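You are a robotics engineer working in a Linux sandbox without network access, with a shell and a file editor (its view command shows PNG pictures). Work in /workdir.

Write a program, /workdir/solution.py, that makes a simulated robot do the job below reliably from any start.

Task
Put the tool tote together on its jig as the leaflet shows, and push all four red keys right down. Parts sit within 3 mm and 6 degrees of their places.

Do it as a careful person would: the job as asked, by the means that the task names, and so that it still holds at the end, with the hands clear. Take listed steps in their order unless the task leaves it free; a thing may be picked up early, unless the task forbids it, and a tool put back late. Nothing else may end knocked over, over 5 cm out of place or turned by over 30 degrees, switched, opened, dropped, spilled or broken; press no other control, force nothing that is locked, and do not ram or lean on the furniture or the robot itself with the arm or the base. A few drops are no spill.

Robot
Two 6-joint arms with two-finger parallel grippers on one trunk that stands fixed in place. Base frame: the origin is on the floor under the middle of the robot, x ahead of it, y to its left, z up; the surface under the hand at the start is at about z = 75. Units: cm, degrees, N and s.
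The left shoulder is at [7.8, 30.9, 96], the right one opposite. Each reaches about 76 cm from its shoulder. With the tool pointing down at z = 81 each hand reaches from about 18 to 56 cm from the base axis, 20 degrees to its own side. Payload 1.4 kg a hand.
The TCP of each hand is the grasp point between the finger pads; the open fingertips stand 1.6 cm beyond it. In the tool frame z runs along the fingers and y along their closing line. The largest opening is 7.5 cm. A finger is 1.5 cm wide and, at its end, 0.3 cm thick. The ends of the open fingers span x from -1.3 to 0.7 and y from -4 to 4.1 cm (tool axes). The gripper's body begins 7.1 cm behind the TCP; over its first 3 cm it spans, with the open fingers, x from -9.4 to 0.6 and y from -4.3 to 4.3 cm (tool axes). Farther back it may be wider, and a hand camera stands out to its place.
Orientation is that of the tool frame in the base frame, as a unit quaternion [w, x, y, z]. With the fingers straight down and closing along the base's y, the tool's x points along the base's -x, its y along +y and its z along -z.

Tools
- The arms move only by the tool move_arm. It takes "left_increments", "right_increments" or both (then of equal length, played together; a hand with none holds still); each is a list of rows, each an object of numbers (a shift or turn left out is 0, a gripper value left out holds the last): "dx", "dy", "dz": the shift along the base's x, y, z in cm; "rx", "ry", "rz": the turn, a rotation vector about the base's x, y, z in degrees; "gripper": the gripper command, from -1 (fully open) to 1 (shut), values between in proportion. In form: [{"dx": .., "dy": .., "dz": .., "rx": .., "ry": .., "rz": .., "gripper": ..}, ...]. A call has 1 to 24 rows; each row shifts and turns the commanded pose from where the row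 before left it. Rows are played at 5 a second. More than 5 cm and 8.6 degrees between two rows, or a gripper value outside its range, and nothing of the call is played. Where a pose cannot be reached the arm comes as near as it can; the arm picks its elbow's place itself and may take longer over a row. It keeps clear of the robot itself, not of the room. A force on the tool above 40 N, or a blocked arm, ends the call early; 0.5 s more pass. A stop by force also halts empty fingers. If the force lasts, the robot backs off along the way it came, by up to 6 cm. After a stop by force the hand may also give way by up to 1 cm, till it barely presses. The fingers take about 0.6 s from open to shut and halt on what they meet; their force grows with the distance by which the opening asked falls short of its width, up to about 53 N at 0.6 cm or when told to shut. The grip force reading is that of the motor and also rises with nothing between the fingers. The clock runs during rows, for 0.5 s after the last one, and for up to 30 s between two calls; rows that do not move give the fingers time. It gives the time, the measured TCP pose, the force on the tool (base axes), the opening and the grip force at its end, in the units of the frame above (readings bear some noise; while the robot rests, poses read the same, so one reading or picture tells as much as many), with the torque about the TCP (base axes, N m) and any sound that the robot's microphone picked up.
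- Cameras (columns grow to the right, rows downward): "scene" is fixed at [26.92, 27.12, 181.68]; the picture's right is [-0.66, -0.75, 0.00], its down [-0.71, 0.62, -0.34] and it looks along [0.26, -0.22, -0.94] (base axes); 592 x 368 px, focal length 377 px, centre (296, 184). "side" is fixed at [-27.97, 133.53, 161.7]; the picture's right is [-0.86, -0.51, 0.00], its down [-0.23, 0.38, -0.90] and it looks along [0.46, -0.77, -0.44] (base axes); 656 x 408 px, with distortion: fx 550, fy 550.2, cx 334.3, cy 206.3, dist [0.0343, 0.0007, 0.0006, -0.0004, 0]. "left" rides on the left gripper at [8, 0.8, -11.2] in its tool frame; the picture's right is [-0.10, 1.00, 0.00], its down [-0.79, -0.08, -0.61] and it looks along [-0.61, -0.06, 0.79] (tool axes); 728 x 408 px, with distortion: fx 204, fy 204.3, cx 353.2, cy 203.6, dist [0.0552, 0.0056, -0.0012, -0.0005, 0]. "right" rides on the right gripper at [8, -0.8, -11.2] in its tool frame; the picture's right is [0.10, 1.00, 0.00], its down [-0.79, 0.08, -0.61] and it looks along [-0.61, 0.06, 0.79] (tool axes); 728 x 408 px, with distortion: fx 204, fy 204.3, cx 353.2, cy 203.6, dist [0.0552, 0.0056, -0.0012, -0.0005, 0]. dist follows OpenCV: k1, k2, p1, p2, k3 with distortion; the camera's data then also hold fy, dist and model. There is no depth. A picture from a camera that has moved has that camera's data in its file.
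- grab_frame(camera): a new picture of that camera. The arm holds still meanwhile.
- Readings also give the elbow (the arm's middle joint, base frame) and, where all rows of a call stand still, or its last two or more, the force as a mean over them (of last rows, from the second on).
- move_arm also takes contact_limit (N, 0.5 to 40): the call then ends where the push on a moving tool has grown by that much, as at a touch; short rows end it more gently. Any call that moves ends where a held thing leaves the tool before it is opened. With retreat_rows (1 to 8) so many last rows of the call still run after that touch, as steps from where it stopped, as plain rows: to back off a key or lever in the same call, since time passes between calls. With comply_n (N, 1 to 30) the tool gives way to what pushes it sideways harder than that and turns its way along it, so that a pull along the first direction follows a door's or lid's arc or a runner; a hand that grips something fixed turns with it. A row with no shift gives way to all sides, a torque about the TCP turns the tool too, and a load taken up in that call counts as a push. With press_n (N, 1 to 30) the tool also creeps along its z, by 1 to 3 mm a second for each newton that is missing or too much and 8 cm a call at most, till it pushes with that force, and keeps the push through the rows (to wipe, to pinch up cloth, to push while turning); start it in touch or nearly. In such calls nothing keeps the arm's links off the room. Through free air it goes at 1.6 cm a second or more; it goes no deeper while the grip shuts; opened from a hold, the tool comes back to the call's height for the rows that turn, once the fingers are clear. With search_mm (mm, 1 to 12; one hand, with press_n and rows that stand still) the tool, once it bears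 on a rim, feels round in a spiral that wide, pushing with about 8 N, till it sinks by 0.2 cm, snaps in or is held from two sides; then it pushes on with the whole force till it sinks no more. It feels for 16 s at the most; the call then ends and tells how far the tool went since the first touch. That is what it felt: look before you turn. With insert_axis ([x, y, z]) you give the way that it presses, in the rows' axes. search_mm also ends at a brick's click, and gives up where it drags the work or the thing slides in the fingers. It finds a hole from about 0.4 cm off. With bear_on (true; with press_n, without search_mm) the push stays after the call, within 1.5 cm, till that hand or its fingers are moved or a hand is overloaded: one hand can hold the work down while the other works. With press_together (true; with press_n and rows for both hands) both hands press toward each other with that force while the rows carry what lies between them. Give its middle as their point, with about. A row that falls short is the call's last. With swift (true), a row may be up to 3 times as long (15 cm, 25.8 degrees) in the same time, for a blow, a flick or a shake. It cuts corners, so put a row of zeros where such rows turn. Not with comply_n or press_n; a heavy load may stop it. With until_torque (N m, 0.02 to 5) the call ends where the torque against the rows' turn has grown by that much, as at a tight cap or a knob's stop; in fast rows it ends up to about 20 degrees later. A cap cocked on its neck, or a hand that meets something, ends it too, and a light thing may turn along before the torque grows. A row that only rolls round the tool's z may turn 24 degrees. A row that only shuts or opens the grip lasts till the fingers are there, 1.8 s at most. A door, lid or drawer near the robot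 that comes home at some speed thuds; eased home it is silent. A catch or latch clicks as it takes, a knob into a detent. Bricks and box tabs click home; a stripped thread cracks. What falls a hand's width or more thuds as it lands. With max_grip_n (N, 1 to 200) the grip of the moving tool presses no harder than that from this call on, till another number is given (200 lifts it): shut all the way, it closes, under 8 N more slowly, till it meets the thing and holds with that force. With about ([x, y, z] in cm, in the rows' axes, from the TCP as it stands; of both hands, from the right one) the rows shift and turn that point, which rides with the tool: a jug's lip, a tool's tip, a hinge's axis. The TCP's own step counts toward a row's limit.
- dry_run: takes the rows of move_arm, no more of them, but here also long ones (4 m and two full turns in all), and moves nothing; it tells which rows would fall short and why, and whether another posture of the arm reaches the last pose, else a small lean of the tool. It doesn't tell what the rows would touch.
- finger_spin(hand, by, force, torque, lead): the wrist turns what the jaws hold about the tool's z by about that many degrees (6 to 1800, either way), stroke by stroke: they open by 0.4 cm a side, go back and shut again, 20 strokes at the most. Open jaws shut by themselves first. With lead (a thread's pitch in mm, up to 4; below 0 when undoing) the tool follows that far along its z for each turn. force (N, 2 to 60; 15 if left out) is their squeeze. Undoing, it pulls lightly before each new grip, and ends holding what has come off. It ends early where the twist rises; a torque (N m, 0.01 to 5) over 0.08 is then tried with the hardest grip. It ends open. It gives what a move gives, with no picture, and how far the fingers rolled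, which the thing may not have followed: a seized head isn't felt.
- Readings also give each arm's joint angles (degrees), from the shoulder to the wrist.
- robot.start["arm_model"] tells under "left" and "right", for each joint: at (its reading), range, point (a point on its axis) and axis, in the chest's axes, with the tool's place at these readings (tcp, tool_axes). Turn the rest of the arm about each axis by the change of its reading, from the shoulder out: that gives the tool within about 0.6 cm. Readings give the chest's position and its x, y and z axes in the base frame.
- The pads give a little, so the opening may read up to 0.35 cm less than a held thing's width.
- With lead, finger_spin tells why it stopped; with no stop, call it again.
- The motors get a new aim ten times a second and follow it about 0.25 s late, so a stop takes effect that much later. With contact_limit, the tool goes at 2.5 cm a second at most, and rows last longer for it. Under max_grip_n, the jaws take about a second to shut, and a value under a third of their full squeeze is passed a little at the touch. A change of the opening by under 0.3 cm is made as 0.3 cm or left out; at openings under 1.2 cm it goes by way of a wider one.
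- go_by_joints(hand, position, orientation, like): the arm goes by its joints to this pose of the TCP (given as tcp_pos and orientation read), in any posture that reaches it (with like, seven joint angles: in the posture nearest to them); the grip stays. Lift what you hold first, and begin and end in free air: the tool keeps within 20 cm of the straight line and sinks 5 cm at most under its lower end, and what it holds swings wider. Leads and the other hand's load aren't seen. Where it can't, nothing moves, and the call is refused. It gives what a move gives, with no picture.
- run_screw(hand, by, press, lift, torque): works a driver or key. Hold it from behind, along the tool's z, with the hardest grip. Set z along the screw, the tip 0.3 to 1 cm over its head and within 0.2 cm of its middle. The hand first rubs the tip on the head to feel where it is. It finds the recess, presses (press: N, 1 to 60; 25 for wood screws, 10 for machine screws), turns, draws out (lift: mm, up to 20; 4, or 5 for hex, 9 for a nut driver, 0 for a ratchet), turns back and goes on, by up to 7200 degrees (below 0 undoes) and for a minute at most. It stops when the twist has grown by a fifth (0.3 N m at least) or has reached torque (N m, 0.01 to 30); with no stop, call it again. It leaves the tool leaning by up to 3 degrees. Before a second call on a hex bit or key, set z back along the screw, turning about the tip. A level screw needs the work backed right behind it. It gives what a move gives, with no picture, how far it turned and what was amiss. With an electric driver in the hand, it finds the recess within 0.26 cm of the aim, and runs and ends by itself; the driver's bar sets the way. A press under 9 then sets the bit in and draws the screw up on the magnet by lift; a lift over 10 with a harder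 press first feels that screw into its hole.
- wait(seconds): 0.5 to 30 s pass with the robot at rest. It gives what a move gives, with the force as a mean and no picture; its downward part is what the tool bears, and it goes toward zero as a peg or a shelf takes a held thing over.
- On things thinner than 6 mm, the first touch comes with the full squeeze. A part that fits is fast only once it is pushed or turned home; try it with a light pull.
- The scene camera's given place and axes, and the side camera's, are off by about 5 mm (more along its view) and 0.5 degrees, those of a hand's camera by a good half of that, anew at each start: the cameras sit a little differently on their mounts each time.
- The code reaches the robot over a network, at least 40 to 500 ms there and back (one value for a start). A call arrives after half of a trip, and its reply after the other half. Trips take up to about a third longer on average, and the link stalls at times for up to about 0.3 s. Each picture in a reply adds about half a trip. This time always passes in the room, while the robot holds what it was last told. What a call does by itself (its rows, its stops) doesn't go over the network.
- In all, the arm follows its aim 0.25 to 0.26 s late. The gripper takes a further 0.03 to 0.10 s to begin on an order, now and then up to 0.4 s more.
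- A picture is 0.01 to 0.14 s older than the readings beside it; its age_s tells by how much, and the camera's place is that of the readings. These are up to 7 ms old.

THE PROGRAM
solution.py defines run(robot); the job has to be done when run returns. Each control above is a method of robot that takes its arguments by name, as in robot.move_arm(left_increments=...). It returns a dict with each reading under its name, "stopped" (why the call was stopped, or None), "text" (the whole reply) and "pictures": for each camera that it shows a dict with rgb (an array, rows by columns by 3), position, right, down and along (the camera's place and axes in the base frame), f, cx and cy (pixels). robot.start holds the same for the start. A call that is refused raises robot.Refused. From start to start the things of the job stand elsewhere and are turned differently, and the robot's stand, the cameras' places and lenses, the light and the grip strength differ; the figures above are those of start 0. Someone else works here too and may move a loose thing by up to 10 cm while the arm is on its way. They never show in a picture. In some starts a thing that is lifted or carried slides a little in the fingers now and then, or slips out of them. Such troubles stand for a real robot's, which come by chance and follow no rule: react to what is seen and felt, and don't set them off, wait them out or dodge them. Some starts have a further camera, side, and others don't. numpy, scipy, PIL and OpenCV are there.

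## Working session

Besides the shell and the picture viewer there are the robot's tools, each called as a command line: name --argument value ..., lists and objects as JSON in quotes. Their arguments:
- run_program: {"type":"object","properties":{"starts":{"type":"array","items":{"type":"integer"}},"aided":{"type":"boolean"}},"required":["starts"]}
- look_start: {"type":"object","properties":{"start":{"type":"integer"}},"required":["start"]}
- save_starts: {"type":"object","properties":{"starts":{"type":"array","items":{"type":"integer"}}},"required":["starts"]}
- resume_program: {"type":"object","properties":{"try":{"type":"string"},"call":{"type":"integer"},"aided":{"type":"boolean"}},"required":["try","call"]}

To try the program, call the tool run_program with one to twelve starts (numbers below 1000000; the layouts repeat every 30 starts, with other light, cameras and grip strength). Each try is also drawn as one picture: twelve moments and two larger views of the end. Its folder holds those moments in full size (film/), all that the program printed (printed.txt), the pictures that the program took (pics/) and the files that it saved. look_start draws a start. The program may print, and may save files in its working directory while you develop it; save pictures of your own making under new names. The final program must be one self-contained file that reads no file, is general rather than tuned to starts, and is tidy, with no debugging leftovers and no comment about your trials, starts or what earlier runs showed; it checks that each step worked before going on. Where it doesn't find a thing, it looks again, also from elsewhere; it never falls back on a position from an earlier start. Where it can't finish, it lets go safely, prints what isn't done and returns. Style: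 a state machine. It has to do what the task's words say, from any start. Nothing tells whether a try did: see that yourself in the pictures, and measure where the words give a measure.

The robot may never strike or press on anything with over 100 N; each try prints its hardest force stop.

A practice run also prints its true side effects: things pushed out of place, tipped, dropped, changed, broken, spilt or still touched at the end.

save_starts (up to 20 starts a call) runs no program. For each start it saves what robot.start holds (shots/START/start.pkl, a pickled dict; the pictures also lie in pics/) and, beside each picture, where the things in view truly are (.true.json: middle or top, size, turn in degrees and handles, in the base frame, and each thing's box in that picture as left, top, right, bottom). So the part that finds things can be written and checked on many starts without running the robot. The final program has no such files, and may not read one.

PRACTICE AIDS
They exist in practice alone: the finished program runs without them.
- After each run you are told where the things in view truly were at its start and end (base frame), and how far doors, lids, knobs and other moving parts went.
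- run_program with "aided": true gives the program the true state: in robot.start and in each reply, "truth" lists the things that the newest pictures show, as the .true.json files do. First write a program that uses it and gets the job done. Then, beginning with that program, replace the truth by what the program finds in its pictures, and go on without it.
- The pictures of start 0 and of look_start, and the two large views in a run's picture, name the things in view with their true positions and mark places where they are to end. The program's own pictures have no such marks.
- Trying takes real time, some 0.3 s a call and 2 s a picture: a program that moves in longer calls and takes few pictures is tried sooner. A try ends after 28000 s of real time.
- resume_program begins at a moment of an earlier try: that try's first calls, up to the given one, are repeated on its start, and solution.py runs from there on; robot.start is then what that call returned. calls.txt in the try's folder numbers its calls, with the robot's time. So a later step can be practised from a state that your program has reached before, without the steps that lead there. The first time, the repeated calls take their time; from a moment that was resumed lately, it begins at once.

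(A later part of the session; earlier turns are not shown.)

```bash
cd /workdir && cat src/80*; cat solution.py; cat dev/dbg.py
```

```text
# ---------------------------------------------------------------- the job

# Setbacks that are borne for one part.
PATIENCE = 10
SEARCH_SPOTS = np.array([(-5, 28), (-15, 28), (-13, 14), (-3, 41), (-15, 42), (8, 41), (7, 25), (0, 17), (-14, 0),
                         (0, 0), (10, 8), (10, -10), (-12, -16), (2, -20), (-12, -34), (4, -36)])


def kit():
    """The bottom, the parts that stand in the jig's holders, and the loose ones."""
    end, side, divider, key = end_shape(), side_shape(), divider_shape(), key_shape()
    return [Body("bottom", bottom_shape(), SAME),
            Body("end", end, shift(5, 22.2, 0)), Body("end", end, shift(5, -22.2, 0) @ HALF_TURN),
            Body("side", side, shift(0, -30, 0)), Body("side", side, shift(0, -36, 0) @ HALF_TURN),
            Body("divider", divider, shift(5, 29, 0)), Body("divider", divider, shift(5, 34.5, 0)),
            Body("handle", handle_shape()), *(Body("key", key) for _ in range(4))]


class Job:
    """The state machine: each state is a method that returns the next one."""

    def __init__(self, robot):
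        self.robot = robot
        self.world = World([Body(name, shape, shift(*place, 0)) for name, shape, place in jig_shapes()], kit())
        first = 6 * len(self.world.parts)
        self.world.arms = [Arm(robot, "left", SAME, first), Arm(robot, "right", SAME, first + len(Arm.DOUBT))]
        self.hands = Handling(self.world)
        self.planner = self.hands.planner
        self.slots = leaflet()
        self.slot = self.slots[0]
        self.slot.part, self.world.parts[0].slot = self.world.parts[0], self.slot
        self.place, self.inspected, self.views = None, None, []

    @property
    def arm(self):
        return self.world.arms[self.slot.sign < 0]

    @property
    def carrier(self):
        return next((arm for arm in self.world.arms if arm.held), None)

    def step(self, state):
        try:
            return state()
        except Exception as trouble:
            print(f"{self.slot.label}, {state.__name__}: {trouble}")
            self.slot.setbacks += 1
            if state == self.finish:
                return None
            if state == self.give_up:
                return self.finish
            if self.slot.setbacks > PATIENCE:
                return self.give_up
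            return state if state in (self.find_jig, self.survey) else self.recover

    # -------- finding things

    def find_jig(self):
        for arm in self.world.arms:
            arm.sweep(np.linspace(arm.angles, arm.parked(), 5))
        cameras = [name for name in ("scene", "side") if name in self.robot.start["pictures"]]
        camera = cameras[self.slot.setbacks % len(cameras)]
        base, match = self.world.find_jig(View(self.robot.grab_frame(camera=camera)["pictures"][camera]))
        if match < 0.3:
            raise Setback("the jig is not to be seen")
        for arm in self.world.arms:
            arm.base = base
            arm.refresh()
        for part in self.world.parts[:7]:
            self.world.loosen([part], spread((0.15, 0.06, 0.01), (0.3, 0.1, 0.4)))
        return self.survey

    def survey(self):
        """Looks the board over, which also tells how each arm differs from its readings."""
        left, right = self.world.arms
        for arm, place, heading, lean in ((right, (-9, -26, 19), 0, 10), (right, (-9, -12, 18), 20, 15),
                                          (left, (-9, 15, 19), -15, 12), (left, (-9, 35, 19), 0, 10)):
            self.hands.go(arm, tool_at(place, heading, lean))
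            self.world.look(arm, fingers=True)
        self.hands.observe(left)
        for place, heading, lean in (((-4, 26, 19), -50, 14), ((-7, 19, 18), 0, 10)):
            self.hands.go(left, tool_at(place, heading, lean))
            self.hands.observe(left)
        return self.next_slot

    def next_slot(self):
        empty = [slot for slot in self.slots if slot.part is None]
        if not empty:
            return self.check_tote
        self.slot = empty[0]
        return self.fetch if all(part.known for part in self.world.parts) else self.search

    def search(self):
        """Looks for lost parts all over the board, beginning where they were last."""
        last = next(part for part in self.world.parts if not part.known).pose[:2, 3]
        toward = (Z, Z - 0.4 * X, Z + 0.4 * Y, Z - 0.4 * Y)[self.slot.setbacks % 4]
        for spot in sorted(SEARCH_SPOTS, key=lambda spot: np.linalg.norm(spot - last) * last.any()):
            spots = np.array([(*spot, 1)]) + 4 * np.array([X, Y, -X, -Y, 0 * Z])
            self.hands.look_at(self.world.arms[int(spot[1] < -5)], spots, toward, 22)
            if all(part.known for part in self.world.parts):
                break
        return self.fetch

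    # -------- fetching a part

    def holds_for(self, slot):
        arm = self.world.arms[slot.sign < 0]
        return [hold for hold in slot.holds
                if self.planner.merit(arm, shift(slot.offsets) @ slot.nominal @ hold, 0.0, self.world.parts) > 0] or slot.holds

    def fetch(self):
        slot, arm = self.slot, self.arm
        parts = [part for part in self.world.parts if part.name == slot.kind and part.known and not part.slot]
        if not parts:
            raise Setback(f"no {slot.kind} is to be seen")
        if any(map(slot.has_taken, parts)):
            return self.regrip
        obstacles = self.planner.obstacles(slot, parts[0].shape)
        if obstacles:
            later = next(other for other in self.slots if other.kind == obstacles[0].name and other.part is None)
            plans = [self.planner.relay(obstacles[0], self.world.arms[later.sign < 0], self.holds_for(later))]
        else:
            plans = self.planner.plan(parts, arm, self.holds_for(slot))
        if not any(plans):
            self.hands.inspect(self.world.arms[0], (obstacles or parts)[slot.setbacks % len(obstacles or parts)])
            raise Setback(f"no way to take the {(obstacles or parts)[0].name}")
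        grasp, self.place = max(plans, key=lambda plan: plan[0].merit + 0.3 * (plan[0].part is self.inspected))
        if grasp.part is not self.inspected and (slot.setbacks or grasp.part.name in ("key", "handle")):
            self.hands.inspect(grasp.arm, grasp.part)
            self.inspected = grasp.part
            return self.fetch
        self.inspected = None
        self.hands.pick(grasp)
        return self.carry_over if self.place is None else self.relay

    def relay(self):
        part = self.hands.set_down(self.carrier, self.place)
        self.slot.relays += 1
        self.hands.inspect(self.arm, part)
        self.inspected = part
        if self.slot.relays > PATIENCE:
            raise Setback("the part keeps lying badly")
        return self.fetch

    def regrip(self):
        """Takes hold again of a part that is partly in."""
        slot = self.slot
        part = next(part for part in self.world.parts if part.name == slot.kind and not part.slot and slot.has_taken(part))
        holds = self.holds_for(slot)
        if slot.kind == "handle":
            holds = [hold for hold in HANDLE_END_HOLDS if self.planner.merit(self.arm, slot.goal @ hold, 3.0, [part]) > 0.5]
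        grasp = next((grasp for grasp in self.planner.grasps(self.arm, part, holds) if np.allclose(grasp.turn, SAME)), None)
        if grasp is None:
            raise Setback(f"no way to take the {part.name} again")
        self.hands.take(grasp)
        self.place = None
        return self.fitting()

    def carry_over(self):
        self.hands.go(self.arm, self.slot.way[0] @ inverse(self.arm.held.local))
        return self.fitting()

    # -------- fitting it

    def fitting(self):
        by_its_end = self.slot.kind == "handle" and inverse(self.arm.held.local)[0, 3] > 11
        return self.push_handle if by_its_end else getattr(self, "fit_" + self.slot.kind)

    def post_observer(self, spots, toward, distance, way=None):
        tools = (self.slot.way if way is None else way) @ inverse(self.arm.held.local)
        self.hands.post_observer(self.arm, tools, spots, toward, distance)
        self.hands.watch(self.arm)

    def line_up(self, offset, shifts, turns, spot):
        """Brings the part to the mouth of its slot, unless it is in already."""
        if not self.slot.has_taken(self.arm.held):
            self.hands.bring(self.arm, shift(offset) @ self.slot.goal, shifts, turns, spot)

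    def drive(self, depths, spot, stride, wiggle, aside=(0, 0, 0)):
        """Slides the part in, and checks at each depth short of its place that it has got there."""
        hands, arm, slot = self.hands, self.arm, self.slot
        for depth in depths:
            for attempt in range(2):
                most = 3 + slot.has_taken(arm.held) * min(3 * attempt + slot.setbacks, 6)
                hands.insert(arm, slot, aside, spot, depth, stride, most, wiggle)
                hands.watch(arm)
                if slot.astray(arm.held) > 1:
                    raise Setback(f"the {slot.kind} has missed the way in")
                if hands.offset(arm, slot.goal, spot)[:3] @ slot.inward < depth + 0.15:
                    break
            else:
                raise Setback(f"the {slot.kind} does not go in")

    def fit_end(self):
        s, mortise = self.slot.sign, (0, 0, 3.1)
        self.post_observer([(x, 15.2 * s, z) for x in (-4, 0, 4) for z in (4, 9)], (-0.4, -s, 0.7), 20)
        self.line_up((0, 5.6 * s, 0.4), 0.15, 1, mortise)
        self.line_up((0, 5.3 * s, 0.06), (0.08, 0.15, 0.06), 0.7, mortise)
        self.drive((FITS["end"].entry, 2.0, 0.05), mortise, 0.7, sway(0.2 * X, 0.15 * Z), 0.05 * Z)
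        return self.release

    def fit_key(self):
        s, level, tip, wiggle = self.slot.sign, self.slot.nominal[2, 3], (0, 0, -2.6), sway(0.15 * X, 0.15 * Y)
        self.post_observer([(-0.6, y * s, level + z) for y in (11.7, 12.7) for z in (0.7, 2, 3.4)], (-1, 0.25 * s, 0.5), 17)
        self.line_up((0, 0.15 * s, 3.2), (0.1, 0.1, 0.15), 1.2, tip)
        self.drive([FITS["key"].entry], tip, 0.7, wiggle)
        self.hands.insert(self.arm, self.slot, 0 * Z, tip, 0.1, 0.7, 4, wiggle)
        self.hands.watch(self.arm)
        return self.release

    def fit_side(self):
        """The side is lowered askew into the open top of one groove, and pushed against that groove's floor.

        That leaves room to swing it into the other one."""
        hands, arm, slot, middle = self.hands, self.arm, self.slot, (0, 0, 0)
        s, wiggle = np.sign(slot.nominal[0, 3]), sway(0.1 * X, 0.15 * Y)
        self.post_observer([(5 * s, y, z) for y in (-10, 9.9) for z in (12.5, 15)], (-1, 0.15, 0.7), 20)
        for y in -s * np.array([0.25, 0.35, 0.18, 0.45]):
            stands_out = max(-s * hands.offset(arm, slot.goal, (x, 0, 0))[0] for x in (-10, 10))
            if slot.has_taken(arm.held) and (stands_out < 0.3 or slot.short_by(arm.held) < 6):
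                break
            askew = shift(0.75 * s, 0, 0) @ slot.goal @ spin("z", -3.2 * DEG)
            hands.bring(arm, shift(0, -y, 8.7) @ askew, (0.12, 0.1, 0.25), 0.6)
            way = [arm.held.pose, shift(0, -y, 7.15) @ askew, shift(0, y, 7.1) @ askew,
                   shift(-0.2 * s, y, 7.1) @ slot.goal, shift(-0.2 * s, y / 2, 6.5) @ slot.goal]
            for start, end in zip(way, way[1:]):
                hands.stroke(arm, start, end, middle, 0 * Z)
        self.drive([5.9], middle, 0.6, wiggle, -0.15 * s * X)
        self.drive((3, 0.05), middle, 0.8, wiggle)
        return self.release

    def fit_divider(self):
        y, middle = self.slot.nominal[1, 3], (0, 0, 0)
        self.post_observer([(x, y, z) for x in (-4.6, 4.6) for z in (9, 11)], (-1, -0.3, 1), 18)
        self.line_up((0, 0, 5.4), (0.08, 0.05, 0.15), 0.5, middle)
        self.drive((FITS["divider"].entry, 0.05), middle, 0.6, sway(0.1 * X, 0.2 * Y))
        return self.release

    def fit_handle(self):
        """Feeds the handle through the left end, as far as a hold at its middle allows."""
        tip, wiggle = (-15, 0, 0), sway(0.2 * X, 0.2 * Z)
        self.post_observer([(x, y, HANDLE_Z + z) for x, z in ((-1.2, 0), (0, 0.9)) for y in (12, 14, 17)], (-1, 0.3, 0.5), 20)
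        self.line_up((0, 27, 0), (0.1, 0.2, 0.1), 0.7, tip)
        self.drive([FITS["handle"].entry], tip, 0.7, wiggle)
        self.drive((18, 13.2 - inverse(self.arm.held.local @ inverse(CONTACT))[0, 3]), tip, 1.5, wiggle)
        self.hands.let_go(self.arm)
        self.hands.review(self.arm)
        return self.regrip

    def push_handle(self):
        tip, wiggle = (-15, 0, 0), rock((0, END_Y, HANDLE_Z), 0.9 * DEG * X, 0.9 * DEG * Z)
        self.post_observer([(x, y, HANDLE_Z + z) for x, z in ((-1.2, 0), (0, 0.9)) for y in (-9.9, -8, -5)],
                           (-1, 0.3, 0.7), 18, shift(np.outer((12, 0), Y)) @ self.slot.goal)
        if self.slot.short_by(self.arm.held) > 3.7:
            self.drive([5.9], tip, 1.5, wiggle)
            self.hands.bring(self.arm, shift(0, 5.6, 0) @ self.slot.goal, (0.12, 0.3, 0.12), 1.5, tip)
        self.drive((3.5, 0.03), tip, 0.7, wiggle)
        return self.release

    def release(self):
        slot, part = self.slot, self.arm.held
        rest = shift(-max(slot.short_by(part) - 0.1, 0) * slot.inward) @ slot.goal
        self.hands.let_go(self.arm)
        self.world.assume(part, rest, FITS[slot.kind].slack, shift(rest[:3, 3]))
        part.slot, slot.part = slot, part
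        self.views = self.hands.review(self.arm)
        return self.seat_key if part.name == "key" else self.check_fit

    def seat_key(self):
        """Pushes the key right down with the shut fingertips."""
        hands, arm, key, s = self.hands, self.arm, self.slot.part, self.slot.sign
        if not self.slot.has_taken(key):
            return self.check_fit
        corner, top = np.array([-0.4, 0, 1.5]), carry(key.pose, np.array([(0, 0, 2.6)]))[0]
        tools = [tool_at(top + (0, (1.15 * np.cos(lean * DEG) - 0.6) * s, 0), -90 * s, lean, 180) @ shift(-corner)
                 for lean in (8, 15, 22, 30, 40)]
        tool = max(tools, key=lambda tool: min(arm.room(arm.angles_for(shift(0, 0, 1.5) @ tool)), 2))
        arm.grip(0)
        hands.go(arm, shift(0, 0.3 * s, 2.2) @ tool)
        hands.observe(arm)
        arm.settle(shift(0, 0, 0.5) @ tool, 0.08, 1, corner)
        hands.observe(arm)
        hands.press(arm, tool, corner, -Z, min(12 + 6 * self.slot.setbacks, 30) * np.array([0, 0.2, 0.4, 0.7, 1, 1, 1, 0.6, 0.3, 0]))
        self.world.loosen([key], spread((0.02, 0.02, 0.3), 0.5))
        self.views += hands.review(arm)
        return self.check_fit

    # -------- checking and making good

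    def check_fit(self):
        """The part that was let go must show in its place; if it does not, it is looked at from closer by."""
        slot, part = self.slot, self.slot.part
        for toward in (Z - X, Z - X + slot.sign * Y, None):
            shows = any(view.shares.get(part, 0) > 0.42 for view in self.views)
            if shows and slot.is_met():
                return self.next_slot
            if toward is not None:
                self.world.loosen([part], spread(0.15, 1))
                self.views = [self.hands.look_at(self.arm, top_of(part), toward, 14 + 0.3 * np.ptp(top_of(part), axis=0).max())]
        slot.part, part.slot, part.known = None, None, shows
        raise Setback(f"the {slot.label} is not in its place")

    def check_tote(self):
        for part in self.world.parts:
            self.world.loosen([part], spread(0.05, 0.5))
        for arm in self.world.arms:
            spots = np.array(list(itertools.product((-5, 5), np.array([0, 13]) * arm.sign, (6, 15))))
            self.hands.look_at(arm, spots, Z - X + arm.sign * Y, 24)
        raised = [slot for slot in self.slots if slot.kind == "key" and not slot.is_met() and slot.setbacks < 2]
        if not raised:
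            return self.finish
        self.slot = raised[0]
        self.slot.part.slot = self.slot.part = None
        raise Setback("it has come up")

    def recover(self):
        """Goes on from what the hands hold and the cameras show."""
        hands, slot, arm = self.hands, self.slot, self.carrier
        if arm is None or hands.has_lost(arm):
            for arm in self.world.arms:
                if carry(arm.pose, hand_points(arm.opening))[:, 2].min() < 16:
                    hands.review(arm)
            if slot.part is None or not slot.hosts:
                return self.next_slot
            return self.seat_key if slot.kind == "key" and slot.setbacks < 4 else self.check_fit
        arm.ease_off()
        if hands.observer is None and not slot.has_taken(arm.held):
            hands.post_observer(arm, arm.pose[None], top_of(arm.held), broadside(arm.held, self.world.other(arm)), 22)
        hands.watch(arm)
        if self.place is None and slot.has_taken(arm.held):
            return self.fitting()
        if self.place is None and slot.setbacks % 4 < 3 and self.holds_well(arm):
            return self.fitting() if slot.is_near(arm.held) else self.carry_over
        if slot.is_near(arm.held):
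            hands.move(arm, shift(min(slot.short_by(arm.held) - FITS[slot.kind].entry - 2, 0) * slot.inward) @ arm.held.pose)
        self.place = self.resting_place(arm)
        return self.relay

    def holds_well(self, arm):
        """Whether the part still sits in the fingers about as it was taken."""
        pads = inverse(arm.held.local) @ CONTACT
        return any(np.abs(apart(pads, hold @ CONTACT) / spread(1.8, 15)).max() < 1 for hold in self.slot.holds)

    def resting_place(self, arm):
        part, planner = arm.held, self.planner
        handy = planner.handy_places(part, self.arm, self.holds_for(self.slot)) if part.name == self.slot.kind else []
        goals = (planner.setting_down(arm, part, inverse(part.local), place, (0, 48, -48)[:3 if KINDS[part.name].lifts else 1])
                 for place in itertools.chain(handy, planner.free_places(part, arm.sign)))
        goal = next((goal for goal in goals if goal is not None), None)
        if goal is None:
            raise Setback(f"no place to put the {part.name} down")
        return goal

    def give_up(self):
        arm = self.carrier
        if arm and not self.hands.has_lost(arm) and not self.slot.has_taken(arm.held):
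            self.hands.set_down(arm, self.resting_place(arm))
        return self.finish

    def finish(self):
        if self.carrier:
            self.hands.let_go(self.carrier)
        undone = [slot.label for slot in self.slots[1:] if slot.part is None or not slot.is_met()]
        print("Not done: " + ", ".join(undone) if undone else "The tote is together, with all four keys down.")
        for arm in 2 * self.world.arms:
            with contextlib.suppress(Setback):
                self.hands.park(arm)
        return None


def run(robot):
    job = Job(robot)
    state = job.find_jig
    while state:
        state = job.step(state)
import os; os.environ['OMP_NUM_THREADS']='1'; os.environ['OPENBLAS_NUM_THREADS']='1'
import sys; sys.path.insert(0,'/workdir/dev')
from dbg import *
def run(robot):
    drive(robot,None,lambda j,s:False)
"""dev harness: logging, overlays, checkpoints"""
import sys,os,pickle,time,copy
sys.path.insert(0,'/workdir/dev')
import tote
from tote import *
np.set_printoptions(precision=2,suppress=True,linewidth=220)
class Proxy:
    def __init__(s,robot): s.r=robot; s.start=robot.start; s.Refused=robot.Refused; s.n=0; s.truth=robot.start.get('truth'); s.pic=None; s.B=s.hold=s.job=None; s.t=0; s.last=None
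    def __getattr__(s,k):
        if k.startswith('__'): raise AttributeError(k)
        def f(**kw):
            s.n+=1; r=getattr(s.r,k)(**kw)
            if r.get('truth'): s.truth=r['truth']
            if k=='grab_frame': s.pic=r['pictures'][kw['camera']]
            elif k!='dry_run': s.t=r.get('t',s.t); s.last=r
            if k=='dry_run' and 'would meet' in r['text']: log(' dry',r['text'][:120])
            if k not in ('grab_frame','dry_run') and (r['stopped'] or 'out of reach' in r['text'] or 'ound' in r['text'] or 'heard' in r['text']): log('!!',r['stopped'],[l for l in r['text'].split('\n') if not l.startswith(('left_','right_','chest','t:','truth'))][:4])
            return r
        return f
    def __reduce__(s): return (Dummy,())
class Dummy: pass
P=None
def log(*a):
    with open('log.txt','a') as f: print(f'[{P.n if P else 0}]',*a,file=f)
def overlay(world,arm,v,sc=1,rgb=None):
    rgb=np.clip(v.smooth-12,0,255) if rgb is None else rgb
    im=cv2.resize((255*(rgb[:,:,::-1]/255.)**.7).astype(np.uint8),None,fx=sc,fy=sc,interpolation=cv2.INTER_CUBIC)
    so=world.solids(arm); wh,k,X_,u,n=v.edges(so,range(len(so)-1))
    for x,i in zip(((u+.5)*sc-.5).round().astype(int),wh):
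        c=(0,255,0) if i>=len(world.fixed) else (255,255,0)
        im[x[1]:x[1]+1+(sc>1),x[0]:x[0]+1+(sc>1)]=c
    return np.ascontiguousarray(im[::-1,::-1])
_look=World.look; NL=[0]
def look(s,arm,*a,**k):
    os.makedirs('L',exist_ok=True); t=time.process_time(); pre=s.save(); pre=(pre[0].astype(np.float64),[{k_:(v_ if not isinstance(v_,(Body,Arm,Shape,Proxy)) else ('ref',(s.parts+s.arms).index(v_)) if v_ in s.parts+s.arms else 'keep') for k_,v_ in d.items()} for d in pre[1]])
    v=_look(s,arm,*a,**k); dt=time.process_time()-t
    post=s.save(); post=(post[0],[{k_:(v_ if not isinstance(v_,(Body,Arm,Shape,Proxy)) else ('ref',(s.parts+s.arms).index(v_)) if v_ in s.parts+s.arms else 'keep') for k_,v_ in d.items()} for d in post[1]])
    pic=dict(P.pic); rgb=pic.pop('rgb'); pic['png']=cv2.imencode('.png',rgb,[cv2.IMWRITE_PNG_COMPRESSION,1])[1]
    pickle.dump(dict(pre=pre,post=post,pic=pic,arm=arm.name,args=(a,k),truth=P.truth,cam=v.pose),open(f'L/{P.n:04d}.pkl','wb'))
    if not os.path.exists('L/world.pkl'): pickle.dump(s,open('L/world.pkl','wb'))
    log('look',arm.name,'fit %.2f'%v.fit,'%.1fs'%dt,' '.join('%s:%.2f'%(b.name,q) for b,q in v.shares.items() if q is not None and b.block is not None))
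    return v
def install(robot):
    global P
    P=Proxy(robot); World.look=look; return P
def load(run,n,which='post',w=None):
    w=w or pickle.load(open(f'{run}/L/world.pkl','rb')); d=pickle.load(open(f'{run}/L/{int(n):04d}.pkl','rb')); th=w.parts+w.arms
    w.cov=d[which][0]; w.carriage,w.palm=carriage_shape(),palm_shape()
    for t,st in zip(th,d[which][1]):
        for k,v in st.items():
            if isinstance(v,str) and v=='keep': continue
            setattr(t,k,th[v[1]] if isinstance(v,tuple) and len(v)==2 and isinstance(v[0],str) and v[0]=='ref' else v)
    pic=d['pic']; pic['rgb']=cv2.imdecode(pic['png'],1); v=View(pic); v.rgb=pic['rgb']; arm=[a for a in w.arms if a.name==d['arm']][0]; v.pose=arm.camera
    class Rb:
        def grab_frame(s,camera): return dict(pictures={camera:pic})
    arm.robot=Rb()
    return w,arm,v,d

# ---- job harness
def fmt(T):
    r=Rotation.from_matrix(T[:3,:3]).as_rotvec()/DEG
    return '(%.2f %.2f %.2f)'%tuple(T[:3,3])
def d6(d): return '(%.2f %.2f %.2f | %.1f %.1f %.1f)'%tuple(d/spread(1,1))
NAMES={'tote end':'end','tote side':'side','tote divider':'divider','tote handle':'handle','tenon key':'key','tote bottom':'bottom'}
def versus(part):
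    if not P.truth or P.B is None: return ''
    c=centre_of(part)[:3,3]; ts=[t for t in P.truth if NAMES.get(t['name'])==part.name]
    if not ts: return ''
    t=min(ts,key=lambda t:np.linalg.norm(np.array(t['centre'])-P.B-c)); p=np.array(t['centre'])-P.B
    return 'true(%.1f %.1f %.1f y%.0f t%.0f) est-true(%.2f %.2f %.2f)'%(*p,t['yaw'],t['tilt'],*(c-p))
def trace(cls,name,after):
    f=getattr(cls,name)
    def g(s,*a,**k):
        r=f(s,*a,**k); after(s,r,*a,**k); return r
    setattr(cls,name,g)
def traces():
    def slide(s,r,goal,pace=0,touching=False): log(' slide',s.name[0],'T' if touching else '','to',fmt(goal),'miss',d6(s.miss(goal)),'F',s.force.round(0))
    trace(Arm,'slide',slide)
    trace(Arm,'grip',lambda s,r,o:log(' grip',s.name[0],o,'->',s.opening))
    trace(Planner,'travel',lambda s,r,arm,goal,o=None:log(' travel',arm.name[0],fmt(goal),'miss',d6(arm.miss(goal)),'room %.0f'%arm.room(arm.angles)))
    def watch(s,r,arm,o=None):
        p=arm.held; J=P.job
        log(' watch',p.name,'at',d6(apart(p.pose,J.slot.goal)),'inhand',d6(apart(inverse(CONTACT)@p.local@(inverse(p.local) if P.hold is None else P.hold)@CONTACT,SAME)),versus(p))
    trace(Handling,'watch',watch)
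    def take(s,r,g): P.hold=squared(g.hold); log(' took',g.arm.name,g.part.name,'merit %.2f'%g.merit,'open',g.opening,[i for i,h in enumerate(KINDS[g.part.name].lifts) if h is g.hold])
    trace(Handling,'take',take)
    def pr(*a):
        import traceback
        e=sys.exc_info()[1]; log('##',*a); print(*[str(x)[:130] for x in a])
        if e is not None and not isinstance(e,Setback): log('##!',traceback.format_exc()); print('CRASH')
    tote.print=pr
    trace(Handling,'stroke',lambda s,r,arm,a,b,spot,force=0,wiggle=None:log(' stroke f',np.round(force,1),'W' if wiggle is not None else '','to',d6(apart(b@shift(spot),P.job.slot.goal@shift(spot)))[:18],'at',d6(-s.offset(arm,P.job.slot.goal,spot)),'F',arm.force.round(0)))
    trace(Handling,'press',lambda s,r,arm,tool,spot,d,f:log(' press',f,'miss',d6(arm.miss(tool,spot)),'F',arm.force.round(0),P.job.slot.part and versus(P.job.slot.part)))
    trace(Handling,'post_observer',lambda s,r,*a:log(' observer',s.observer and fmt(s.observer.camera)))
    def follow(s,r,*a,**k):
        with open('K.pkl','ab') as f: pickle.dump((s.name,s.angles,s.aim,s.force,P.last[s.name+'_ft_torque'],s.side,s.bias,s.held and s.held.name,a[1:],a[0]),f)
    trace(Arm,'follow',follow)
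    trace(World,'recapture',lambda s,r,arm,v,p,*a:log(' recapture',arm.name,p.name,r,'%.2f'%v.shares.get(p,-1),len(a[2])))
    trace(Handling,'confirm',lambda s,r,arm,p:log(' confirm',p.name,fmt(p.pose),versus(p)))
    trace(Handling,'find',lambda s,r,arm,v,p,near=None:r and log(' find',p.name,fmt(p.pose),p.pose[2,:3],'yaw %.0f'%np.degrees(np.arctan2(*(-p.pose[1::-1,2] if p.name=='key' else p.pose[1::-1,0]))),versus(p)))
def drive(robot,resume=None,stop=None):
    import traceback
    rb=install(robot); traces(); os.makedirs('C',exist_ok=True)
    if resume:
        import glob
        job,name,rb.n,B=pickle.load(open(glob.glob(f'/workdir/runs/{resume[0]}*/C/{resume[1]:04d}*.pkl')[0],'rb')); job.robot=rb
        if B is not None: rb.B=B
        for a in job.world.arms:
            a.robot=rb
            if not hasattr(a,'lens'): a.lens=Lens(pickle.load(open('/workdir/shots/0/start.pkl','rb'))['pictures'][a.name])
        fresh=leaflet()
        for a,b in zip(job.slots,fresh): a.offsets,a.holds,a.nominal,a.relays=b.offsets,b.holds,b.nominal,0
        state=getattr(job,name)
        rb.start=dict(pickle.load(open('/workdir/shots/0/start.pkl','rb')),truth=rb.truth); rb.start['pictures'].pop('side',0); f2=Job(rb)
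        for a,b in ((job,f2),(job.planner,f2.planner),(job.hands,f2.hands),(job.world,f2.world),*zip(job.slots,f2.slots),*zip(job.world.arms,f2.world.arms),*zip(job.world.parts,f2.world.parts)):
            for k,v in vars(b).items():
                if not hasattr(a,k) or k=='shape': setattr(a,k,v)
    else:
        job=Job(rb); state=job.find_jig
        e=[t for t in rb.truth or [] if t['name']=='tote end']
        if len({tuple(t['centre']) for t in e})==2: rb.B=np.array([e[0]['centre'][0]-5,np.mean(list({t['centre'][1] for t in e})),76.1])
    rb.job=job
    try:
        while state:
            log('==',state.__name__,job.slot and job.slot.label,'t=%.0f'%rb.t,*([d6(apart(job.slot.part.pose,job.slot.nominal)),versus(job.slot.part)] if job.slot and job.slot.part else []))
            pickle.dump((job,state.__name__,rb.n,getattr(rb,'B',None)),open(f'C/{rb.n:04d}.pkl','wb'))
            if stop and stop(job,state.__name__): break
            state=job.step(state) if hasattr(job,'step') else state()
    except Exception: log(traceback.format_exc()); print(traceback.format_exc()[-600:])
    return job
```

run_program --starts '[5,10,21,28,6,19]' --aided true

```text
start 5: the program ran to its end; ended at 1150 s after 851 calls; force stops 0; side effects: none; picture: runs/035_start5/film.png
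truly, at the start (base frame, cm): tote end middle [51.5, -24.2, 83.4], turned -90.0 degrees; tote handle middle [45.7, 44.1, 76.9], turned 35.0 degrees; tote end middle [51.5, 20.2, 83.4], turned 90.0 degrees; tenon key middle [46.6, 30.1, 76.8], turned 178.0 degrees; tote side middle [46.5, -32.0, 78.6], turned 0.0 degrees; tenon key middle [36.5, 26.9, 78.9], turned -90.0 degrees; tote side middle [46.5, -38.0, 78.6], turned 180.0 degrees; tenon key middle [27.3, 24.3, 76.8], turned -167.0 degrees; tote divider middle [51.5, 27.0, 78.5], turned 0.0 degrees; tenon key middle [31.7, 20.3, 76.8], turned 16.0 degrees; tote divider middle [51.5, 32.5, 78.5], turned 0.0 degrees; tote bottom middle [46.5, -2.0, 78.7], turned -90.0 degrees; tool tote jig board middle [44.0, -2.0, 77.2], turned -90.0 degrees
truly, at the end (base frame, cm): tote end middle [46.5, -12.9, 83.4], turned -90.0 degrees; tote handle middle [46.5, -2.1, 88.3], turned -90.0 degrees; tote end middle [46.5, 8.7, 83.4], turned 90.0 degrees; tenon key middle [46.6, -14.3, 88.9], turned 90.0 degrees; tote side middle [41.5, -2.1, 82.4], turned 90.0 degrees; tenon key middle [46.5, 10.1, 79.7], turned -90.0 degrees; tote side middle [51.5, -2.1, 82.4], turned -90.0 degrees; tenon key middle [46.5, 10.1, 88.9], turned -90.0 degrees; tote divider middle [46.5, -5.7, 82.3], turned 0.0 degrees; tenon key middle [46.5, -14.3, 79.7], turned 90.0 degrees; tote divider middle [46.5, 1.3, 82.3], turned 0.0 degrees
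The tote is together, with all four keys down.

start 10: the program ran to its end; ended at 1420 s after 936 calls; force stops 0; side effects: none; picture: runs/035_start10/film.png
truly, at the start (base frame, cm): tote end middle [56.5, -24.2, 83.4], turned -90.0 degrees; tote handle middle [44.9, 42.2, 76.9], turned 7.0 degrees; tote end middle [56.5, 20.2, 83.4], turned 90.0 degrees; tenon key middle [45.8, 32.7, 77.2], turned 92.0 degrees; tote side middle [51.5, -32.0, 78.6], turned 0.0 degrees; tenon key middle [36.1, 25.5, 76.8], turned -92.0 degrees; tote side middle [51.5, -38.0, 78.6], turned 180.0 degrees; tenon key middle [46.0, 21.3, 76.8], turned 108.0 degrees; tote divider middle [56.5, 27.0, 78.5], turned 0.0 degrees; tenon key middle [36.2, 17.4, 76.8], turned 108.0 degrees; tote divider middle [56.5, 32.5, 78.5], turned 0.0 degrees; tote bottom middle [51.5, -2.0, 78.7], turned -90.0 degrees; tool tote jig board middle [49.0, -2.0, 77.2], turned -90.0 degrees
truly, at the end (base frame, cm): tote end middle [51.3, -12.8, 83.4], turned -91.0 degrees; tote handle middle [51.4, -2.1, 88.3], turned -91.0 degrees; tote end middle [51.5, 8.7, 83.4], turned 90.0 degrees; tenon key middle [51.3, -14.2, 88.9], turned -91.0 degrees; tote side middle [46.4, -2.1, 82.4], turned 90.0 degrees; tenon key middle [51.4, -14.3, 79.7], turned 90.0 degrees; tote side middle [56.4, -2.2, 82.4], turned -90.0 degrees; tenon key middle [51.5, 10.2, 79.7], turned -90.0 degrees; tote divider middle [51.4, -5.7, 82.3], turned 0.0 degrees; tenon key middle [51.5, 10.1, 88.9], turned -91.0 degrees; tote divider middle [51.4, 1.3, 82.3], turned -1.0 degrees
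left key of the bottom, fetch: a key is no longer where it was
The tote is together, with all four keys down.

start 21: the program ran to its end; ended at 1080 s after 495 calls; force stops 0; side effects: none; picture: runs/035_start21/film.png
truly, at the start (base frame, cm): tote end middle [56.5, -24.2, 83.4], turned -90.0 degrees; tote handle middle [36.7, 38.8, 76.9], turned 86.0 degrees; tote end middle [56.5, 20.2, 83.4], turned 90.0 degrees; tenon key middle [47.6, 41.3, 76.8], turned 172.0 degrees; tote side middle [51.5, -32.0, 78.6], turned 0.0 degrees; tenon key middle [44.6, 32.1, 76.8], turned -100.0 degrees; tote side middle [51.5, -38.0, 78.6], turned 180.0 degrees; tenon key middle [45.6, 24.7, 76.8], turned 54.0 degrees; tote divider middle [56.5, 27.0, 78.5], turned 0.0 degrees; tenon key middle [37.3, 20.1, 76.8], turned 39.0 degrees; tote divider middle [56.5, 32.5, 78.5], turned 0.0 degrees; tote bottom middle [51.5, -2.0, 78.7], turned -90.0 degrees; tool tote jig board middle [49.0, -2.0, 77.2], turned -90.0 degrees
truly, at the end (base frame, cm): tote end middle [51.5, -12.7, 83.4], turned -90.0 degrees; tote handle middle [36.7, 38.8, 76.9], turned 86.0 degrees; tote end middle [51.4, 8.8, 83.4], turned 90.0 degrees; tenon key middle [51.5, -14.1, 79.7], turned 90.0 degrees; tote side middle [51.5, -32.0, 78.6], turned 0.0 degrees; tenon key middle [44.6, 32.1, 76.8], turned -99.0 degrees; tote side middle [51.7, -41.0, 78.6], turned -180.0 degrees; tenon key middle [45.6, 24.7, 76.8], turned 53.0 degrees; tote divider middle [56.5, 27.0, 78.5], turned 0.0 degrees; tenon key middle [51.4, 10.2, 79.7], turned -90.0 degrees; tote divider middle [56.5, 32.5, 78.5], turned 0.0 degrees
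far side, carry_over: no clear way for the right arm
far side, carry_over: no clear way for the right arm
far side, carry_over: no clear way for the right arm
far side, fetch: a side is no longer where it was
far side, carry_over: no clear way for the right arm
far side, carry_over: no clear way for the right arm
far side, carry_over: no clear way for the right arm
far side, carry_over: no clear way for the right arm
far side, carry_over: no clear way for the right arm
far side, carry_over: no clear way for the right arm
far side, carry_over: no clear way for the right arm
Not done: far side, near side, right divider, left divider, handle, left key of the handle, right key of the handle

start 28: the program ran to its end; ended at 455 s after 309 calls; force stops 0; side effects: none; picture: runs/035_start28/film.png
truly, at the start (base frame, cm): tote end middle [51.5, -24.2, 83.4], turned -90.0 degrees; tote handle middle [44.8, 40.6, 76.9], turned -1.0 degrees; tote end middle [51.5, 20.2, 83.4], turned 90.0 degrees; tenon key middle [41.3, 35.2, 76.8], turned 123.0 degrees; tote side middle [46.5, -32.0, 78.6], turned 0.0 degrees; tenon key middle [31.5, 24.2, 76.8], turned 19.0 degrees; tote side middle [46.5, -38.0, 78.6], turned 180.0 degrees; tenon key middle [42.4, 22.2, 76.8], turned 114.0 degrees; tote divider middle [51.5, 27.0, 78.5], turned 0.0 degrees; tenon key middle [33.7, 12.1, 76.8], turned -47.0 degrees; tote divider middle [51.5, 32.5, 78.5], turned 0.0 degrees; tote bottom middle [46.5, -2.0, 78.7], turned -90.0 degrees; tool tote jig board middle [44.0, -2.0, 77.2], turned -90.0 degrees
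truly, at the end (base frame, cm): tote end middle [46.4, -12.6, 83.4], turned -90.0 degrees; tote handle middle [44.8, 40.6, 76.9], turned -1.0 degrees; tote end middle [46.5, 8.8, 83.4], turned 90.0 degrees; tenon key middle [41.3, 35.2, 76.8], turned 122.0 degrees; tote side middle [46.5, -32.0, 78.6], turned 0.0 degrees; tenon key middle [31.5, 24.2, 76.8], turned 19.0 degrees; tote side middle [46.5, -38.0, 78.6], turned 180.0 degrees; tenon key middle [42.4, 22.2, 76.8], turned 114.0 degrees; tote divider middle [51.5, 27.0, 78.5], turned 0.0 degrees; tenon key middle [33.7, 12.1, 76.8], turned -47.0 degrees; tote divider middle [51.5, 32.5, 78.5], turned 0.0 degrees
left key of the bottom, fetch: a key is no longer where it was
left key of the bottom, fetch: a key is no longer where it was
left key of the bottom, fetch: a key is no longer where it was
left key of the bottom, fetch: a key is no longer where it was
left key of the bottom, fetch: a key is no longer where it was
left key of the bottom, fetch: a key is no longer where it was
left key of the bottom, fetch: a key is no longer where it was
left key of the bottom, fetch: a key is no longer where it was
left key of the bottom, fetch: a key is no longer where it was
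left key of the bottom, fetch: a key is no longer where it was
left key of the bottom, fetch: a key is no longer where it was
Not done: left key of the bottom, right key of the bottom, far side, near side, right divider, left divider, handle, left key of t

start 6: the program ran to its end; ended at 1460 s after 844 calls; force stops 0; side effects: none; picture: runs/035_start6/film.png
truly, at the start (base frame, cm): tote end middle [56.5, -34.2, 83.4], turned -90.0 degrees; tote handle middle [52.8, 34.2, 76.9], turned 151.0 degrees; tote end middle [56.5, 10.2, 83.4], turned 90.0 degrees; tenon key middle [35.6, 23.9, 76.8], turned 58.0 degrees; tote side middle [51.5, -42.0, 78.6], turned 0.0 degrees; tenon key middle [41.5, 16.9, 78.9], turned -90.0 degrees; tote side middle [51.5, -48.0, 78.6], turned 180.0 degrees; tenon key middle [37.7, 13.6, 76.8], turned -139.0 degrees; tote divider middle [56.5, 17.0, 78.5], turned 0.0 degrees; tenon key middle [33.4, -2.3, 76.8], turned -117.0 degrees; tote divider middle [56.5, 22.5, 78.5], turned 0.0 degrees; tote bottom middle [51.5, -12.0, 78.7], turned -90.0 degrees; tool tote jig board middle [49.0, -12.0, 77.2], turned -90.0 degrees
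truly, at the end (base frame, cm): tote end middle [51.5, -22.8, 83.4], turned -90.0 degrees; tote handle middle [51.5, -12.1, 88.3], turned 90.0 degrees; tote end middle [51.4, -1.3, 83.4], turned 90.0 degrees; tenon key middle [51.5, 0.1, 79.7], turned -90.0 degrees; tote side middle [46.4, -12.1, 82.4], turned 90.0 degrees; tenon key middle [51.4, 0.1, 88.9], turned -90.0 degrees; tote side middle [56.4, -12.1, 82.4], turned -90.0 degrees; tenon key middle [51.5, -24.2, 88.9], turned 90.0 degrees; tote divider middle [51.4, -15.7, 82.3], turned 0.0 degrees; tenon key middle [51.5, -24.3, 79.7], turned 90.0 degrees; tote divider middle [51.4, -8.7, 82.3], turned 0.0 degrees
left divider, carry_over: no clear way for the left arm
handle, fetch: a handle is no longer where it was
The tote is together, with all four keys down.

start 19: the program ran to its end; ended at 1130 s after 555 calls; force stops 0; side effects: none; picture: runs/035_start19/film.png
truly, at the start (base frame, cm): tote end middle [56.5, -24.2, 83.4], turned -90.0 degrees; tote handle middle [49.5, 43.9, 76.9], turned 149.0 degrees; tote end middle [56.5, 20.2, 83.4], turned 90.0 degrees; tenon key middle [35.2, 31.6, 76.8], turned -62.0 degrees; tote side middle [51.5, -32.0, 78.6], turned 0.0 degrees; tenon key middle [48.1, 25.0, 76.8], turned -116.0 degrees; tote side middle [51.5, -38.0, 78.6], turned 180.0 degrees; tenon key middle [41.5, 22.1, 78.9], turned -90.0 degrees; tote divider middle [56.5, 27.0, 78.5], turned 0.0 degrees; tenon key middle [45.7, 17.1, 76.8], turned 96.0 degrees; tote divider middle [56.5, 32.5, 78.5], turned 0.0 degrees; tote bottom middle [51.5, -2.0, 78.7], turned -90.0 degrees; tool tote jig board middle [49.0, -2.0, 77.2], turned -90.0 degrees
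truly, at the end (base frame, cm): tote end middle [51.6, -12.8, 83.4], turned -89.0 degrees; tote handle middle [49.5, 43.9, 76.9], turned 149.0 degrees; tote end middle [51.5, 8.7, 83.4], turned 91.0 degrees; tenon key middle [51.5, 10.2, 79.7], turned -89.0 degrees; tote side middle [51.5, -32.0, 78.6], turned 0.0 degrees; tenon key middle [51.6, -14.2, 79.7], turned 91.0 degrees; tote side middle [35.0, -5.7, 76.6], turned -91.0 degrees; tenon key middle [41.5, 22.1, 78.9], turned -90.0 degrees; tote divider middle [56.5, 27.0, 78.5], turned 0.0 degrees; tenon key middle [44.6, 18.2, 76.8], turned 165.0 degrees; tote divider middle [56.5, 32.5, 78.5], turned 0.0 degrees
left end, fetch: the fingers did not close on the key
far side, fit_side: the side does not go in
far side, carry_over: something holds the right arm back
far side, carry_over: something holds the right arm back
far side, relay: something holds the right arm back
far side, fetch: no way to take the side
far side, fetch: no way to take the side
far side, fetch: no way to take the side
far side, fetch: no way to take the side
far side, fetch: no way to take the side
far side, fetch: no way to take the side
far side, fetch: a side is no longer where it was
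Not done: far side, near side, right divider, left divider, handle, left key of the handle, right key of the handle
```

```bash
cd /workdir && grep "##\|!!\|==\| dry" runs/035_start21/log.txt | sed -n '/far side/,$p' | cut -c1-200 | head -40; echo; grep "##\|!!\|==\| dry" runs/035_start6/log.txt | grep -A8 -B8 "no clear" | cut -c1-200; grep -c " dry" runs/035_start*/log.txt
```

```text
[304] == fetch far side t=506
[316] == carry_over far side t=524
[316] ## far side, carry_over: no clear way for the right arm
[316] == recover far side t=524
[323] == carry_over far side t=553
[326] ## far side, carry_over: no clear way for the right arm
[326] == recover far side t=564
[333] == carry_over far side t=594
[336] ## far side, carry_over: no clear way for the right arm
[336] == recover far side t=605
[343] == relay far side t=633
[361] == fetch far side t=661
[377] ## far side, fetch: a side is no longer where it was
[377] == recover far side t=718
[379] == next_slot far side t=724
[379] == fetch far side t=724
[398] == carry_over far side t=771
[398] ## far side, carry_over: no clear way for the right arm
[398] == recover far side t=771
[405] == carry_over far side t=801
[408] ## far side, carry_over: no clear way for the right arm
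[408] == recover far side t=813
[415] == carry_over far side t=842
[418] ## far side, carry_over: no clear way for the right arm
[418] == recover far side t=854
[425] == relay far side t=882
[443] == fetch far side t=910
[453] == carry_over far side t=925
[453] ## far side, carry_over: no clear way for the right arm
[453] == recover far side t=925
[460] == carry_over far side t=955
[463] ## far side, carry_over: no clear way for the right arm
[463] == recover far side t=967
[470] == carry_over far side t=996
[473] ## far side, carry_over: no clear way for the right arm
[473] == recover far side t=1008
[480] == carry_over far side t=1037
[483] ## far side, carry_over: no clear way for the right arm
[483] == give_up far side t=1048
[493] == finish far side t=1075

[403] == fetch right divider t=683
[416] == carry_over right divider t=705
[421] == fit_divider right divider t=721
[456] == release right divider t=759
[460] == check_fit right divider t=764 (-0.05 0.03 0.05 | -0.1 -0.1 -0.2) true(-0.1 -3.5 6.2 y0 t0) est-true(0.05 0.03 0.05)
[460] == next_slot right divider t=764 (-0.05 0.03 0.05 | -0.1 -0.1 -0.2) true(-0.1 -3.5 6.2 y0 t0) est-true(0.05 0.03 0.05)
[460] == fetch left divider t=764
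[478] == carry_over left divider t=797
[478] ## left divider, carry_over: no clear way for the left arm
[478] == recover left divider t=797
[485] == carry_over left divider t=822
[499] == fit_divider left divider t=887
[540] == release left divider t=937
[544] == check_fit left divider t=942 (-0.04 0.04 -0.07 | -0.4 -0.0 -1.0) true(-0.1 3.5 6.2 y-1 t0) est-true(0.06 0.06 -0.07)
[544] == next_slot left divider t=942 (-0.04 0.04 -0.07 | -0.4 -0.0 -1.0) true(-0.1 3.5 6.2 y-1 t0) est-true(0.06 0.06 -0.07)
[544] == fetch handle t=942
[557] ## handle, fetch: a handle is no longer where it was
runs/035_start10/log.txt:1
runs/035_start19/log.txt:0
runs/035_start21/log.txt:0
runs/035_start28/log.txt:0
runs/035_start5/log.txt:0
runs/035_start6/log.txt:0
```

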